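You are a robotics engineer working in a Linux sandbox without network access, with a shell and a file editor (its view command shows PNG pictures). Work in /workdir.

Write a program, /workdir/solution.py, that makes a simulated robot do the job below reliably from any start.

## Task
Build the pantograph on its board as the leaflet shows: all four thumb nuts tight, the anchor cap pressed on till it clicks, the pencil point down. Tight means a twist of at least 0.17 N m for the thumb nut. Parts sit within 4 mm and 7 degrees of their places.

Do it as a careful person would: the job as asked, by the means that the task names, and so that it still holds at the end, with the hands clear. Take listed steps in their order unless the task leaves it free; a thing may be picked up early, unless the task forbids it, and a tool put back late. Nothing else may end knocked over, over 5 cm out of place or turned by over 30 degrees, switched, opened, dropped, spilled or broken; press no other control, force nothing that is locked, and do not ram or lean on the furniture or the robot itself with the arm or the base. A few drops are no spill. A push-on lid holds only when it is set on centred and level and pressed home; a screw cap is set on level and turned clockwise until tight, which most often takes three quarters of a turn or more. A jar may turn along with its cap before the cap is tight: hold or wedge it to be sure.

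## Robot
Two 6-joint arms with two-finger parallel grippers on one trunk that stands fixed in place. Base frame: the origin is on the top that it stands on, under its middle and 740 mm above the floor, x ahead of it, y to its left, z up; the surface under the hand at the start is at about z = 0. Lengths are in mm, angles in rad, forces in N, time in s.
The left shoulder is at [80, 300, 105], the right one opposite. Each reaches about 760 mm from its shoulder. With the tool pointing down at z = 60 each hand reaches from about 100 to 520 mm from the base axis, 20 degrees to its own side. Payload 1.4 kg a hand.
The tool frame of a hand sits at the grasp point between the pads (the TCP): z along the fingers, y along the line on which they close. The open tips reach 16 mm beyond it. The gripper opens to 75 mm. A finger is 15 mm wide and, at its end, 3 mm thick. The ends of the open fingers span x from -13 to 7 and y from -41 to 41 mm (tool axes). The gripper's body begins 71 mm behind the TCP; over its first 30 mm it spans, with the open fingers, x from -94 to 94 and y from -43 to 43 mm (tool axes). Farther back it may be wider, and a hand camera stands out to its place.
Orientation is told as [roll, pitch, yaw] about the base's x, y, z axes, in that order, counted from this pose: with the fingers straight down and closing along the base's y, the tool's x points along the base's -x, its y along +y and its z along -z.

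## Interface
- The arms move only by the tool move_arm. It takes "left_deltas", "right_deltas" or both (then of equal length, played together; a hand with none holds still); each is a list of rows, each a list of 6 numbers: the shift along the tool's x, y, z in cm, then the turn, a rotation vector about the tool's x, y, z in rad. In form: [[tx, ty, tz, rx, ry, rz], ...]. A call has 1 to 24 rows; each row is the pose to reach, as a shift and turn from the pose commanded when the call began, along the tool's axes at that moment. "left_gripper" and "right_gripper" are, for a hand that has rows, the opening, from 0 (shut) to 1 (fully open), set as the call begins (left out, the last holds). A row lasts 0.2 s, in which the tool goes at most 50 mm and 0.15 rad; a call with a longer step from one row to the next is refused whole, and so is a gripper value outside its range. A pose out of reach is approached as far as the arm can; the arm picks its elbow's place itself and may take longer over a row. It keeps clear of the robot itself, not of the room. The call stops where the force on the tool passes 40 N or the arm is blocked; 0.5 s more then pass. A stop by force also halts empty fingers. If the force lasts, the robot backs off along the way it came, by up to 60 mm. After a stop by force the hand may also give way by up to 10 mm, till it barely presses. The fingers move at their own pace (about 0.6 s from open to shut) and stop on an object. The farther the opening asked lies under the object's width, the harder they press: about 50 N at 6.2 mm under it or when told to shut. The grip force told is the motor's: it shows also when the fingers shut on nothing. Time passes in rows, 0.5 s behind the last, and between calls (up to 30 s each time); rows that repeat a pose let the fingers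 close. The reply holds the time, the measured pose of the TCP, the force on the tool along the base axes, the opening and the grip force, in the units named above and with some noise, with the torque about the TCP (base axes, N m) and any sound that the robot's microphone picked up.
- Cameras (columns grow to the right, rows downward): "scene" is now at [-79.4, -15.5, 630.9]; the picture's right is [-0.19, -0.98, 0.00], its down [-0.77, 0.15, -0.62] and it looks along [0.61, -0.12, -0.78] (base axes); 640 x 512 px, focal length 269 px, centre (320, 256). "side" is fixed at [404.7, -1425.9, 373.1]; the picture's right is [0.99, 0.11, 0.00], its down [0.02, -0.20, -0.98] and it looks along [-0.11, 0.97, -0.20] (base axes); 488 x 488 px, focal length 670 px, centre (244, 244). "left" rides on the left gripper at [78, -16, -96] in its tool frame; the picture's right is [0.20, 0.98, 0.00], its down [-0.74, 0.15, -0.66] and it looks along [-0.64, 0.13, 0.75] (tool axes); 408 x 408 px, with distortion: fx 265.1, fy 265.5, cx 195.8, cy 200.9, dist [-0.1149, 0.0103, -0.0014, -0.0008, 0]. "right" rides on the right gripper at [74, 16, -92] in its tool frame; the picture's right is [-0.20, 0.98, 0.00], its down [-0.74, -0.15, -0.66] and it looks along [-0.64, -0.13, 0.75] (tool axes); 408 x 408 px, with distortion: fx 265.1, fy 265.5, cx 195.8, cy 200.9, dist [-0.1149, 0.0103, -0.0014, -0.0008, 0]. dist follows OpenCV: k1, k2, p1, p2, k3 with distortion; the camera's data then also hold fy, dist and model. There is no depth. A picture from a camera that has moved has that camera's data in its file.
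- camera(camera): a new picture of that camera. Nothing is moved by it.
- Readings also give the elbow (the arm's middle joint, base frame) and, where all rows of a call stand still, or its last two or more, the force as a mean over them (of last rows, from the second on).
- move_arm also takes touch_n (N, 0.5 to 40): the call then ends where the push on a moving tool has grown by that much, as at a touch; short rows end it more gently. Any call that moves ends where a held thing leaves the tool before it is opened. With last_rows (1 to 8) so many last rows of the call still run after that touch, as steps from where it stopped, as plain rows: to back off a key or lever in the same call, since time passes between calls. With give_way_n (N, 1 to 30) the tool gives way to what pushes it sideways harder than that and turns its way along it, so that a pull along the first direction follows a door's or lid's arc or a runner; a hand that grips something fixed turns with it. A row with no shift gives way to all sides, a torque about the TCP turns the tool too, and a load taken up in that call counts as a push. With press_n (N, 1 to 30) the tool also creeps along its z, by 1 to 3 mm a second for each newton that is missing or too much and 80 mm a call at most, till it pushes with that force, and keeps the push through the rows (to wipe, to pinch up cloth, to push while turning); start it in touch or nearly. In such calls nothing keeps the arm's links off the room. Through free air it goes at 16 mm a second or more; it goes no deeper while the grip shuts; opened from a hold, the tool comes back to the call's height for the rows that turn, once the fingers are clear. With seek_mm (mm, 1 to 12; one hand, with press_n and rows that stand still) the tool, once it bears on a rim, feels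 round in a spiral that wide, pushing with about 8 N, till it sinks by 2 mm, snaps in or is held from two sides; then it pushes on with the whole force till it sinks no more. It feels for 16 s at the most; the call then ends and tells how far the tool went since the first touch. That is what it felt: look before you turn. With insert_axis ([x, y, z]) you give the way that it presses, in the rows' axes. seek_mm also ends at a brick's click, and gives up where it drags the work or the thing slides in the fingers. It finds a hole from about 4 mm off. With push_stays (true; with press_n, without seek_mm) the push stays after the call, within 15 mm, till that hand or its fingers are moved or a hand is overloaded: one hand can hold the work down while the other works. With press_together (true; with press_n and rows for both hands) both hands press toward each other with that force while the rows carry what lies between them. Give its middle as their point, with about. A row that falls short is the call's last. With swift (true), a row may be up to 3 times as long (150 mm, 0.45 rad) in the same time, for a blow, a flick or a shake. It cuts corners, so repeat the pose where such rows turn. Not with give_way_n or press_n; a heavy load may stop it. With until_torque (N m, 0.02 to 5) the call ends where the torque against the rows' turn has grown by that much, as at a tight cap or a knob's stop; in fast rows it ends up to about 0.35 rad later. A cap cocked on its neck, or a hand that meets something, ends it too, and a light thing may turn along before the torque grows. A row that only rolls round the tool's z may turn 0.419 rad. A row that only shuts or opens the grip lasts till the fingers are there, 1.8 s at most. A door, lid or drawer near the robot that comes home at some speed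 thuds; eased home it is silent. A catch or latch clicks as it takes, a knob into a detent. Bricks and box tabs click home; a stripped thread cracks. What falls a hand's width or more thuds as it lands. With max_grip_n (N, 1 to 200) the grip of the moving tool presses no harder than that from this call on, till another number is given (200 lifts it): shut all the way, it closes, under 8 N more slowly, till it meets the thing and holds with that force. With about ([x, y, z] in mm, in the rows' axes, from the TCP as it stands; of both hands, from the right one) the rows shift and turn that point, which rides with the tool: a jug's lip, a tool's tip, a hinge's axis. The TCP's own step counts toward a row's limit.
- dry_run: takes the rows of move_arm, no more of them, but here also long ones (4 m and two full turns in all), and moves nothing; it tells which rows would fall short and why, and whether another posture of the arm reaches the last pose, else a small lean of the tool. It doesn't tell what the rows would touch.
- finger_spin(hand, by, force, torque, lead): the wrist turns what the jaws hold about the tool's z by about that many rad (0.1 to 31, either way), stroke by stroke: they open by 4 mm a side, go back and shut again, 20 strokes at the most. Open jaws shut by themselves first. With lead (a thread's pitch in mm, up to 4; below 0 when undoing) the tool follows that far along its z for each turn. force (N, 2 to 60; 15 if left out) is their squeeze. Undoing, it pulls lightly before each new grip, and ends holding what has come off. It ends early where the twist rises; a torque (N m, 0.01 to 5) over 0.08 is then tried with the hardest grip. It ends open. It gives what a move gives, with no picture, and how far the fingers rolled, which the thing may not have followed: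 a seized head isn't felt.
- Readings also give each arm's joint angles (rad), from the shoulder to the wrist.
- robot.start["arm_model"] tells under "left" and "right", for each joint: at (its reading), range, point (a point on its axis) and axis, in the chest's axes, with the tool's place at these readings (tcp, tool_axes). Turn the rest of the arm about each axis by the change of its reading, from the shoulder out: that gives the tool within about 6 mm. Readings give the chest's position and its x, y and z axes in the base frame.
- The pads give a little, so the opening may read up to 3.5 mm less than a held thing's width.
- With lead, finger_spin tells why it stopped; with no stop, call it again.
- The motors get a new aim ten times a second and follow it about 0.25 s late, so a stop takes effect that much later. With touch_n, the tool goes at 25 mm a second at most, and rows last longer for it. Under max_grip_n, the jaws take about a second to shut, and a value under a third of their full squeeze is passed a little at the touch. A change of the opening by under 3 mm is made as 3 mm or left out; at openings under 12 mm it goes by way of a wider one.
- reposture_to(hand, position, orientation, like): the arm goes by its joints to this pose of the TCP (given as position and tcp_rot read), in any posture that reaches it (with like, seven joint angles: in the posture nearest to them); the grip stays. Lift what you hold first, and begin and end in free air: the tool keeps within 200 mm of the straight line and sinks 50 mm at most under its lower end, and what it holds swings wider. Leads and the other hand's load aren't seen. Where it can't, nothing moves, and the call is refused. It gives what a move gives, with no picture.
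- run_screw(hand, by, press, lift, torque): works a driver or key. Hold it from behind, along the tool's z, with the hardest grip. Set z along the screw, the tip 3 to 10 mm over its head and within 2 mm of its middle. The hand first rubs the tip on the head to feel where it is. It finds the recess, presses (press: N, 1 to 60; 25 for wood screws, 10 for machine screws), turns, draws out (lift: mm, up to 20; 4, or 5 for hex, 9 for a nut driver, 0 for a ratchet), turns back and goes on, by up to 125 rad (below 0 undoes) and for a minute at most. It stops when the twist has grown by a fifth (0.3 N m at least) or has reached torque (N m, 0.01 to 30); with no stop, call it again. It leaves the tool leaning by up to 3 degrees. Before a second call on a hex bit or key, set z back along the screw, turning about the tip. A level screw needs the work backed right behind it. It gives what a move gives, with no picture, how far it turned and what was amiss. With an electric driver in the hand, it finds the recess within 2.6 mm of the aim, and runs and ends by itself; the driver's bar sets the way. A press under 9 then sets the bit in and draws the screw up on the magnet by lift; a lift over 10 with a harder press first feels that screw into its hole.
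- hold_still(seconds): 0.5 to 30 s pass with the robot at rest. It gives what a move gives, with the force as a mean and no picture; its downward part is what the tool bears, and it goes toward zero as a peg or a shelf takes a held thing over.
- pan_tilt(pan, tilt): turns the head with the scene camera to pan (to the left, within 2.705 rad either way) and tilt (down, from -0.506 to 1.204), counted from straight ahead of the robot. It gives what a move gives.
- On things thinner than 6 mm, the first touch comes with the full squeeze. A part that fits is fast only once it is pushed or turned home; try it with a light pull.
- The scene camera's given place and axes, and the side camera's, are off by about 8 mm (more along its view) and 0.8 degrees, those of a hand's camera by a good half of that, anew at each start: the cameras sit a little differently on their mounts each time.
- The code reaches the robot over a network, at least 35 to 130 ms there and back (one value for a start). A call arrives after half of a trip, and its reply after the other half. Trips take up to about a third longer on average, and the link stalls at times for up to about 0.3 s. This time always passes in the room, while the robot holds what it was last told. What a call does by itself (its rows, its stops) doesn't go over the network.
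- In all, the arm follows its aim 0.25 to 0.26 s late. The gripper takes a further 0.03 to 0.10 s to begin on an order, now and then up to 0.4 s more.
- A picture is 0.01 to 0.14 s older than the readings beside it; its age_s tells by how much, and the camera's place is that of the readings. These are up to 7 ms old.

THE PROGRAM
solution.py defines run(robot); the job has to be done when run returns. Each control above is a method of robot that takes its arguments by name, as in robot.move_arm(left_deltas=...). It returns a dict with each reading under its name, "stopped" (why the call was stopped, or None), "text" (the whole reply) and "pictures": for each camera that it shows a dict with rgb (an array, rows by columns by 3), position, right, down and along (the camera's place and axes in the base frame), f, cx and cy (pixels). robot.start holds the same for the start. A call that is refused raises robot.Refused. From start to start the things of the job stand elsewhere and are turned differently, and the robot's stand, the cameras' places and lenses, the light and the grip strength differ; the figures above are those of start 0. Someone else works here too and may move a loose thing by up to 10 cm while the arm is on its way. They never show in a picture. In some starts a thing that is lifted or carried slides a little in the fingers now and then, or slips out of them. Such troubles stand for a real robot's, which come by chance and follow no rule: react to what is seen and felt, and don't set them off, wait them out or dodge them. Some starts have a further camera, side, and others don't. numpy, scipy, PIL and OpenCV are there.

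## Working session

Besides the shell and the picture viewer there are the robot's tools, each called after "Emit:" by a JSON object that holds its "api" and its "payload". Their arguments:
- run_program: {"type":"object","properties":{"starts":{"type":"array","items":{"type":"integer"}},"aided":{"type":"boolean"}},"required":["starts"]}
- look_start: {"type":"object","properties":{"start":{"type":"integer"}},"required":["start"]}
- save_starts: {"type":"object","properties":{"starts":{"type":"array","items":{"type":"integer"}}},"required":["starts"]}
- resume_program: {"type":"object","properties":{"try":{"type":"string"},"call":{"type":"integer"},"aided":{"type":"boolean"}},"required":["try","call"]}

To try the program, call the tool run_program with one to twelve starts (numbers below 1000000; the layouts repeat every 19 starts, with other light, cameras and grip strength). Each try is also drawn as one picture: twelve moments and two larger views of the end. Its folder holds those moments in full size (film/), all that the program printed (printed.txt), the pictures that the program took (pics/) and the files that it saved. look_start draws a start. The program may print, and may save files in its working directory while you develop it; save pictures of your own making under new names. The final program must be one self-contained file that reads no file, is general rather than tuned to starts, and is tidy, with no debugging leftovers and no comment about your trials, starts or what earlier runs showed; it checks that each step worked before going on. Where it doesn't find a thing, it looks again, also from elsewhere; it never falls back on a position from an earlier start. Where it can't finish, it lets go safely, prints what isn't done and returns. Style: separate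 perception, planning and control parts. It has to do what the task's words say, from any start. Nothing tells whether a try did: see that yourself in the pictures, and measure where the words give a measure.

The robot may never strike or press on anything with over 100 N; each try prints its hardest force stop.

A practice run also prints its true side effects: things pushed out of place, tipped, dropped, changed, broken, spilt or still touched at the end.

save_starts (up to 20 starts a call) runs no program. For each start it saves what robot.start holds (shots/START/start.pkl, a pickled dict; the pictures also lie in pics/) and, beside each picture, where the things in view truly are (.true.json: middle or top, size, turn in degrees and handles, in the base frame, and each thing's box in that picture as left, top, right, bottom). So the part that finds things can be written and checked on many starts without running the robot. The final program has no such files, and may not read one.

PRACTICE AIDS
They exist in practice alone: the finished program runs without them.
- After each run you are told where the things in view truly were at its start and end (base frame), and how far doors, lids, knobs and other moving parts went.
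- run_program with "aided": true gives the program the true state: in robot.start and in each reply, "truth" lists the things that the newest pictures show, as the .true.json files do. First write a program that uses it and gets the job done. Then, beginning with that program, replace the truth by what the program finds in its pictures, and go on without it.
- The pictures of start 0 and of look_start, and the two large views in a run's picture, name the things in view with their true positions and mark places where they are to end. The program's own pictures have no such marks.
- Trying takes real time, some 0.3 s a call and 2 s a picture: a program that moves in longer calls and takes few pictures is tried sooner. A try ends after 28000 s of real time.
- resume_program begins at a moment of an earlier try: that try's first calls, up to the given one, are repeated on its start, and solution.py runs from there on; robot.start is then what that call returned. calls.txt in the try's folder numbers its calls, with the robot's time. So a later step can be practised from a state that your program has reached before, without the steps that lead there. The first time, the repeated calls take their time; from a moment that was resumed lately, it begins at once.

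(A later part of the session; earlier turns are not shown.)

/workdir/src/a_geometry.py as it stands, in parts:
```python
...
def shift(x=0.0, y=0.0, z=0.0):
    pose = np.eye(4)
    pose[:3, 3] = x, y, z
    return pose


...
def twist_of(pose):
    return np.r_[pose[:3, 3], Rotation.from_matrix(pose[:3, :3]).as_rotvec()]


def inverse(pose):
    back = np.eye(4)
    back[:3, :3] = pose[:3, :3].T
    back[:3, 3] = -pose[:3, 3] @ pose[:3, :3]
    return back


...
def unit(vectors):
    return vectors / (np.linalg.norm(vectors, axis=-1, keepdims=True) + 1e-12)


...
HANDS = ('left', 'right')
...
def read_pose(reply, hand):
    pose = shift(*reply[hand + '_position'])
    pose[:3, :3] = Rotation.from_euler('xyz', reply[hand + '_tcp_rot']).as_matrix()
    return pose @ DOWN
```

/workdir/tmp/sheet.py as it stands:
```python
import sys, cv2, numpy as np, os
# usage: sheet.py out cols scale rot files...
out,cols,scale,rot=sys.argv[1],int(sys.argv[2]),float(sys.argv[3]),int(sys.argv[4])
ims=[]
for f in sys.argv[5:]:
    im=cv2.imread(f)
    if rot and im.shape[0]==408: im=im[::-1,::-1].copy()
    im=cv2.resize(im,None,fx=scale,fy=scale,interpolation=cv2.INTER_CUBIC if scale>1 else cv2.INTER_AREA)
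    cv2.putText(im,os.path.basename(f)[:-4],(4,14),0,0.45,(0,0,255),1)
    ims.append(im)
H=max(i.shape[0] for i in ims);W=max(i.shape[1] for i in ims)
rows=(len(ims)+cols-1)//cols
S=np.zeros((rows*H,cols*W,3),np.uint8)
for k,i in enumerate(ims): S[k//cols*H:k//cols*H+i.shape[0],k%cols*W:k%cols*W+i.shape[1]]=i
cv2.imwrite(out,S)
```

Emit:
{"api": "run_program", "payload": {"starts": [1,2,4,5,9,17], "aided": true}}

```text
start 1: the program ran to its end; ended at 302 s after 147 calls; force stops 0; side effects: none; picture: runs/011_start1/film.png
truly, at the start (base frame, mm): pantograph board middle [308.0, 78.0, 23.0], turned -85.0 degrees; pivot middle [205.0, -164.0, 21.0], turned 120.0 degrees; pivot middle [330.0, -207.0, 34.0], turned -90.0 degrees; pivot middle [449.0, -206.0, 21.0], turned 113.0 degrees; tracer pivot middle [360.0, -371.0, 21.0], turned -146.0 degrees; plain long bar middle [358.0, 426.0, 30.0], turned -81.0 degrees; socket bar middle [303.0, 418.0, 37.0], turned -81.0 degrees; short bar middle [247.0, 409.0, 30.0], turned -81.0 degrees; short bar middle [192.0, 401.0, 30.0], turned -81.0 degrees; thick pencil middle [401.0, -264.0, 44.0], turned -90.0 degrees; thumb nut middle [363.0, -169.0, 25.0], turned -20.0 degrees; thumb nut middle [255.0, -207.0, 25.0], turned -90.0 degrees; thumb nut middle [294.0, -297.0, 25.0], turned 95.0 degrees; thumb nut middle [414.0, -362.0, 12.0], turned -179.0 degrees; anchor cap middle [208.0, -361.0, 9.0], turned -47.0 degrees; bar board middle [275.0, 413.0, 13.0], turned -81.0 degrees
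truly, at the end (base frame, mm): pantograph board middle [308.0, 78.0, 23.0], turned -85.0 degrees; pivot middle [205.0, -164.0, 21.0], turned 120.0 degrees; pivot middle [330.0, -207.0, 34.0], turned -90.0 degrees; pivot middle [449.0, -206.0, 21.0], turned 113.0 degrees; tracer pivot middle [360.0, -371.0, 21.0], turned -146.0 degrees; plain long bar middle [358.0, 426.0, 30.0], turned -81.0 degrees; socket bar middle [303.0, 418.0, 37.0], turned -81.0 degrees; short bar middle [247.0, 409.0, 30.0], turned -81.0 degrees; short bar middle [192.0, 401.0, 30.0], turned -81.0 degrees; thick pencil middle [401.0, -264.0, 44.0], turned -90.0 degrees; thumb nut middle [363.0, -169.0, 25.0], turned -20.0 degrees; thumb nut middle [255.0, -207.0, 25.0], turned -90.0 degrees; thumb nut middle [294.0, -297.0, 25.0], turned 95.0 degrees; thumb nut middle [414.0, -362.0, 12.0], turned -179.0 degrees; anchor cap middle [208.0, -361.0, 9.0], turned -47.0 degrees; bar board middle [275.0, 413.0, 13.0], turned -81.0 degrees

start 2: the program ran to its end; ended at 327 s after 153 calls; force stops 0; side effects: none; picture: runs/011_start2/film.png
truly, at the start (base frame, mm): pantograph board middle [326.0, 139.0, 23.0], turned -90.0 degrees; pivot middle [307.0, -121.0, 34.0], turned -100.0 degrees; pivot middle [297.0, -177.0, 34.0], turned -100.0 degrees; pivot middle [448.0, -208.0, 21.0], turned 86.0 degrees; tracer pivot middle [450.0, -255.0, 21.0], turned 115.0 degrees; plain long bar middle [408.0, 462.0, 30.0], turned -95.0 degrees; socket bar middle [353.0, 467.0, 37.0], turned -95.0 degrees; short bar middle [297.0, 472.0, 30.0], turned -95.0 degrees; short bar middle [241.0, 476.0, 30.0], turned -95.0 degrees; thick pencil middle [357.0, -245.0, 44.0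], turned -100.0 degrees; thumb nut middle [197.0, -93.0, 25.0], turned 173.0 degrees; thumb nut middle [354.0, -142.0, 25.0], turned 137.0 degrees; thumb nut middle [343.0, -349.0, 12.0], turned -10.0 degrees; thumb nut middle [262.0, -283.0, 25.0], turned -56.0 degrees; anchor cap middle [467.0, -181.0, 9.0], turned 51.0 degrees; bar board middle [325.0, 469.0, 13.0], turned -95.0 degrees
truly, at the end (base frame, mm): pantograph board middle [326.0, 139.0, 23.0], turned -90.0 degrees; pivot middle [307.0, -121.0, 34.0], turned -100.0 degrees; pivot middle [297.0, -177.0, 34.0], turned -100.0 degrees; pivot middle [448.0, -208.0, 21.0], turned 86.0 degrees; tracer pivot middle [450.0, -255.0, 21.0], turned 115.0 degrees; plain long bar middle [408.0, 462.0, 30.0], turned -95.0 degrees; socket bar middle [353.0, 467.0, 37.0], turned -95.0 degrees; short bar middle [297.0, 472.0, 30.0], turned -95.0 degrees; short bar middle [241.0, 476.0, 30.0], turned -95.0 degrees; thick pencil middle [357.0, -245.0, 44.0], turned -100.0 degrees; thumb nut middle [197.0, -93.0, 25.0], turned 173.0 degrees; thumb nut middle [354.0, -142.0, 25.0], turned 137.0 degrees; thumb nut middle [343.0, -349.0, 12.0], turned -10.0 degrees; thumb nut middle [262.0, -283.0, 25.0], turned -56.0 degrees; anchor cap middle [467.0, -181.0, 9.0], turned 51.0 degrees; bar board middle [325.0, 469.0, 13.0], turned -95.0 degrees

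start 4: the program ran to its end; ended at 343 s after 157 calls; force stops 0; side effects: none; picture: runs/011_start4/film.png
truly, at the start (base frame, mm): pantograph board middle [362.0, 131.0, 23.0], turned -92.0 degrees; pivot middle [380.0, -101.0, 34.0], turned -90.0 degrees; pivot middle [495.0, -199.0, 21.0], turned 45.0 degrees; pivot middle [315.0, -315.0, 21.0], turned 69.0 degrees; tracer pivot middle [267.0, -315.0, 21.0], turned 19.0 degrees; plain long bar middle [407.0, 470.0, 30.0], turned -83.0 degrees; socket bar middle [352.0, 463.0, 37.0], turned -83.0 degrees; short bar middle [296.0, 456.0, 30.0], turned -83.0 degrees; short bar middle [241.0, 450.0, 30.0], turned -83.0 degrees; thick pencil middle [451.0, -214.0, 44.0], turned -90.0 degrees; thumb nut middle [234.0, -99.0, 7.0], turned 142.0 degrees; thumb nut middle [411.0, -317.0, 9.0], turned 160.0 degrees; thumb nut middle [343.0, -190.0, 25.0], turned -70.0 degrees; thumb nut middle [483.0, -149.0, 25.0], turned 76.0 degrees; anchor cap middle [419.0, -248.0, 27.0], turned 1.0 degrees; bar board middle [324.0, 460.0, 13.0], turned -83.0 degrees
truly, at the end (base frame, mm): pantograph board middle [362.0, 131.0, 23.0], turned -92.0 degrees; pivot middle [380.0, -101.0, 34.0], turned -90.0 degrees; pivot middle [495.0, -199.0, 21.0], turned 45.0 degrees; pivot middle [315.0, -315.0, 21.0], turned 69.0 degrees; tracer pivot middle [267.0, -315.0, 21.0], turned 19.0 degrees; plain long bar middle [407.0, 470.0, 30.0], turned -83.0 degrees; socket bar middle [352.0, 463.0, 37.0], turned -83.0 degrees; short bar middle [296.0, 456.0, 30.0], turned -83.0 degrees; short bar middle [241.0, 450.0, 30.0], turned -83.0 degrees; thick pencil middle [451.0, -214.0, 44.0], turned -90.0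 degrees; thumb nut middle [234.0, -99.0, 7.0], turned 142.0 degrees; thumb nut middle [411.0, -317.0, 9.0], turned 160.0 degrees; thumb nut middle [343.0, -190.0, 25.0], turned -70.0 degrees; thumb nut middle [483.0, -149.0, 25.0], turned 76.0 degrees; anchor cap middle [419.0, -248.0, 27.0], turned 1.0 degrees; bar board middle [324.0, 460.0, 13.0], turned -83.0 degrees

start 5: the program ran to its end; ended at 352 s after 157 calls; force stops 0; side effects: none; picture: runs/011_start5/film.png
truly, at the start (base frame, mm): pantograph board middle [376.0, 142.0, 23.0], turned -91.0 degrees; pivot middle [380.0, -101.0, 34.0], turned -90.0 degrees; pivot middle [497.0, -220.0, 21.0], turned -39.0 degrees; pivot middle [339.0, -315.0, 21.0], turned 30.0 degrees; tracer pivot middle [380.0, -269.0, 34.0], turned -90.0 degrees; plain long bar middle [420.0, 475.0, 30.0], turned -92.0 degrees; socket bar middle [364.0, 477.0, 37.0], turned -92.0 degrees; short bar middle [308.0, 479.0, 30.0], turned -92.0 degrees; short bar middle [252.0, 480.0, 30.0], turned -92.0 degrees; thick pencil middle [451.0, -214.0, 44.0], turned -90.0 degrees; thumb nut middle [283.0, -89.0, 25.0], turned -32.0 degrees; thumb nut middle [388.0, -179.0, 25.0], turned -95.0 degrees; thumb nut middle [443.0, -90.0, 25.0], turned -146.0 degrees; thumb nut middle [483.0, -273.0, 25.0], turned -147.0 degrees; anchor cap middle [317.0, -205.0, 27.0], turned 39.0 degrees; bar board middle [336.0, 478.0, 13.0], turned -92.0 degrees
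truly, at the end (base frame, mm): pantograph board middle [376.0, 142.0, 23.0], turned -91.0 degrees; pivot middle [380.0, -101.0, 34.0], turned -90.0 degrees; pivot middle [497.0, -220.0, 21.0], turned -39.0 degrees; pivot middle [339.0, -315.0, 21.0], turned 30.0 degrees; tracer pivot middle [380.0, -269.0, 34.0], turned -90.0 degrees; plain long bar middle [420.0, 475.0, 30.0], turned -92.0 degrees; socket bar middle [364.0, 477.0, 37.0], turned -92.0 degrees; short bar middle [308.0, 479.0, 30.0], turned -92.0 degrees; short bar middle [252.0, 480.0, 30.0], turned -92.0 degrees; thick pencil middle [451.0, -214.0, 44.0], turned -90.0 degrees; thumb nut middle [283.0, -89.0, 25.0], turned -32.0 degrees; thumb nut middle [388.0, -179.0, 25.0], turned -95.0 degrees; thumb nut middle [443.0, -90.0, 25.0], turned -146.0 degrees; thumb nut middle [483.0, -273.0, 25.0], turned -147.0 degrees; anchor cap middle [317.0, -205.0, 27.0], turned 39.0 degrees; bar board middle [336.0, 478.0, 13.0], turned -92.0 degrees

start 9: the program ran to its end; ended at 301 s after 148 calls; force stops 0; side effects: none; picture: runs/011_start9/film.png
truly, at the start (base frame, mm): pantograph board middle [329.0, 131.0, 23.0], turned -89.0 degrees; pivot middle [385.0, -93.0, 34.0], turned -91.0 degrees; pivot middle [384.0, -149.0, 34.0], turned -91.0 degrees; pivot middle [435.0, -312.0, 21.0], turned -115.0 degrees; tracer pivot middle [480.0, -319.0, 21.0], turned 111.0 degrees; plain long bar middle [427.0, 490.0, 30.0], turned -81.0 degrees; socket bar middle [372.0, 481.0, 37.0], turned -81.0 degrees; short bar middle [317.0, 472.0, 30.0], turned -81.0 degrees; short bar middle [262.0, 463.0, 30.0], turned -81.0 degrees; thick pencil middle [453.0, -207.0, 44.0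], turned -91.0 degrees; thumb nut middle [426.0, -109.0, 25.0], turned 55.0 degrees; thumb nut middle [256.0, -287.0, 11.0], turned -119.0 degrees; thumb nut middle [377.0, -308.0, 11.0], turned 87.0 degrees; thumb nut middle [477.0, -269.0, 25.0], turned -110.0 degrees; anchor cap middle [302.0, -214.0, 27.0], turned -160.0 degrees; bar board middle [345.0, 476.0, 13.0], turned -81.0 degrees
truly, at the end (base frame, mm): pantograph board middle [329.0, 131.0, 23.0], turned -89.0 degrees; pivot middle [385.0, -93.0, 34.0], turned -91.0 degrees; pivot middle [384.0, -149.0, 34.0], turned -91.0 degrees; pivot middle [435.0, -312.0, 21.0], turned -115.0 degrees; tracer pivot middle [480.0, -319.0, 21.0], turned 111.0 degrees; plain long bar middle [427.0, 490.0, 30.0], turned -81.0 degrees; socket bar middle [372.0, 481.0, 37.0], turned -81.0 degrees; short bar middle [317.0, 472.0, 30.0], turned -81.0 degrees; short bar middle [262.0, 463.0, 30.0], turned -81.0 degrees; thick pencil middle [453.0, -207.0, 44.0], turned -91.0 degrees; thumb nut middle [426.0, -109.0, 25.0], turned 55.0 degrees; thumb nut middle [256.0, -287.0, 11.0], turned -119.0 degrees; thumb nut middle [377.0, -308.0, 11.0], turned 87.0 degrees; thumb nut middle [477.0, -269.0, 25.0], turned -110.0 degrees; anchor cap middle [302.0, -214.0, 27.0], turned -160.0 degrees; bar board middle [345.0, 476.0, 13.0], turned -81.0 degrees

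start 17: the program ran to its end; ended at 289 s after 148 calls; force stops 0; side effects: none; picture: runs/011_start17/film.png
truly, at the start (base frame, mm): pantograph board middle [384.0, -16.0, 23.0], turned -90.0 degrees; pivot middle [241.0, -250.0, 21.0], turned 88.0 degrees; pivot middle [492.0, -278.0, 21.0], turned -157.0 degrees; pivot middle [366.0, -349.0, 34.0], turned -90.0 degrees; tracer pivot middle [366.0, -405.0, 34.0], turned -90.0 degrees; plain long bar middle [431.0, 339.0, 30.0], turned -73.0 degrees; socket bar middle [377.0, 322.0, 37.0], turned -73.0 degrees; short bar middle [324.0, 306.0, 30.0], turned -73.0 degrees; short bar middle [270.0, 290.0, 30.0], turned -73.0 degrees; thick pencil middle [437.0, -349.0, 44.0], turned -90.0 degrees; thumb nut middle [382.0, -231.0, 25.0], turned 75.0 degrees; thumb nut middle [280.0, -465.0, 7.0], turned -43.0 degrees; thumb nut middle [492.0, -393.0, 7.0], turned 83.0 degrees; thumb nut middle [376.0, -290.0, 25.0], turned -55.0 degrees; anchor cap middle [486.0, -244.0, 9.0], turned 96.0 degrees; bar board middle [350.0, 314.0, 13.0], turned -73.0 degrees
truly, at the end (base frame, mm): pantograph board middle [384.0, -16.0, 23.0], turned -90.0 degrees; pivot middle [241.0, -250.0, 21.0], turned 88.0 degrees; pivot middle [492.0, -278.0, 21.0], turned -157.0 degrees; pivot middle [366.0, -349.0, 34.0], turned -90.0 degrees; tracer pivot middle [366.0, -405.0, 34.0], turned -90.0 degrees; plain long bar middle [431.0, 339.0, 30.0], turned -73.0 degrees; socket bar middle [377.0, 322.0, 37.0], turned -73.0 degrees; short bar middle [324.0, 306.0, 30.0], turned -73.0 degrees; short bar middle [270.0, 290.0, 30.0], turned -73.0 degrees; thick pencil middle [437.0, -349.0, 44.0],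 turned -90.0 degrees; thumb nut middle [382.0, -231.0, 25.0], turned 75.0 degrees; thumb nut middle [280.0, -465.0, 7.0], turned -43.0 degrees; thumb nut middle [492.0, -393.0, 7.0], turned 83.0 degrees; thumb nut middle [376.0, -290.0, 25.0], turned -55.0 degrees; anchor cap middle [486.0, -244.0, 9.0], turned 96.0 degrees; blue drape middle [365.0, 563.0, 18.0], its own corners [[331.0, 576.0, 1.0], [266.0, 503.0, 19.0], [424.0, 551.0, 1.0], [385.0, 647.0, 1.0]], 28% lying open
```

```bash
cd /workdir; cat > dev/tri.py <<'EOF'
import sys,pickle;sys.path[:0]=['src']
from a_geometry import *
np.set_printoptions(precision=1,suppress=True)
st,L=pickle.load(open('runs/005_start0/log.pkl','rb'))
P=[e for e in L if e[0]=='pic']
def cam(c):
    T=shift(*c['position']);R=np.array([c['right'],c['down'],c['along']]).T;u,_,vt=np.linalg.svd(R);T[:3,:3]=u@vt;return T
c=P[0][2];M=inverse(read_pose(P[0][3],'right'))@cam(c);print(M.round(3).tolist(),[e[3]['right_gripper_width'] for e in P])
K=np.array([[c['f'],0,c['cx']],[0,c['fy'],c['cy']],[0,0,1]])
def tri(sg,pts):
    A=np.zeros((3,3));b=np.zeros(3)
    for w,(x,y) in pts.items():
        n=cv2.undistortPoints(np.array([[[407-x,407-y]]],float),K,np.array(c['dist']))[0,0];d=unit(M[:3,:3]@np.r_[n,1]);o=M[:3,3]-sg*w/2*Y
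        Q=np.eye(3)-np.outer(d,d);A+=Q;b+=Q@o
    return np.linalg.solve(A,b)*[1,sg,1]
for n,sg,p in [('tip',-1,{75:(276.5,219),37:(245,224.5),0:(210,231)}),('ink',-1,{75:(268,205),37:(237,209)}),('intop',-1,{75:(257,86),37:(226,88)}),
 ('outk',-1,{75:(297,184),37:(265,190),0:(221,196)}),('outup',-1,{75:(350,116),37:(313,117),0:(266,121)}),('corner',-1,{75:(370,63),37:(326,63),0:(273,65)}),
 ('block',-1,{75:(212,86),37:(156,92),0:(95,101)}),('notch',-1,{75:(313,104),37:(268,108),0:(215,115)}),
 ('tip',1,{75:(137,244),37:(171.5,238),0:(207,231)}),('outk',1,{75:(113,216),37:(155,207),0:(195,198)}),('outup',1,{75:(25,140),37:(80,131),0:(140,124)}),('corner',1,{75:(15,123),37:(71.5,114),0:(133,103)}),('incorner',1,{75:(74,112),37:(133,104),0:(196,96)}),('intop',1,{75:(108,73),37:(141,68)})]: print(n,sg,tri(sg,p))
for s in range(19):
    st=pickle.load(open(f'shots/{s}/start.pkl','rb'))
    if s<4:
      for h in HANDS: print(s,h,twist_of(inverse(read_pose(st,h))@cam(st['pictures'][h]))*[1,1,1,1000,1000,1000])
EOF
python dev/tri.py; python tmp/sheet.py tmp/s.png 2 1.3 0 runs/011_start17/pics/0{06,08,10}_scene.png runs/011_start4/pics/008_scene.png 2>&1 | tail -1; ls runs/011_start17/pics | grep scene.png
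```

```text
[[-0.203, -0.74, -0.642, 74.194], [0.979, -0.153, -0.133, 14.861], [0.0, -0.655, 0.755, -92.431], [0.0, 0.0, 0.0, 1.0]] [75.0, 56.0, 38.0, 30.0, 23.0, 15.0, 8.0, 0.0, 8.0, 22.0, 25.1, 27.9, 75.0]
tip -1 [-6.2  1.4 21.9]
ink -1 [-20.    1.5  25.1]
intop -1 [-71.4   5.6 -23.6]
outk -1 [-4.8  6.7 -5.3]
outup -1 [ -9.2  24.2 -38.3]
corner -1 [ -7.5  22.5 -60.6]
block -1 [ -8.6 -34.7 -54.3]
notch -1 [ -7.    3.5 -45.3]
tip 1 [-7.2  0.4 23.9]
outk 1 [-6.5  5.4 -2.9]
outup 1 [ -4.2  22.4 -46.6]
corner 1 [ -5.6  23.4 -52.6]
incorner 1 [ -3.9   3.8 -53.7]
intop 1 [-86.    4.4 -34.1]
0 left [  77.8  -16.5  -96.7 -598.7 -487.3 1303.4]
0 right [  74.    15.3  -91.9 -512.9 -634.1 1690.3]
1 left [  78.6  -15.8  -96.6 -598.1 -486.4 1303.5]
1 right [  77.9   16.8  -96.8 -513.4 -633.1 1689.6]
2 left [  77.6  -15.8  -96.4 -598.8 -488.8 1304.2]
2 right [  77.2   16.1  -96.6 -515.1 -634.  1689. ]
3 left [  77.4  -16.5  -96.6 -600.2 -489.3 1304.6]
3 right [  78.    15.1  -96.8 -516.5 -633.  1690.9]

000_scene.png
008_scene.png
010_scene.png
012_scene.png
```

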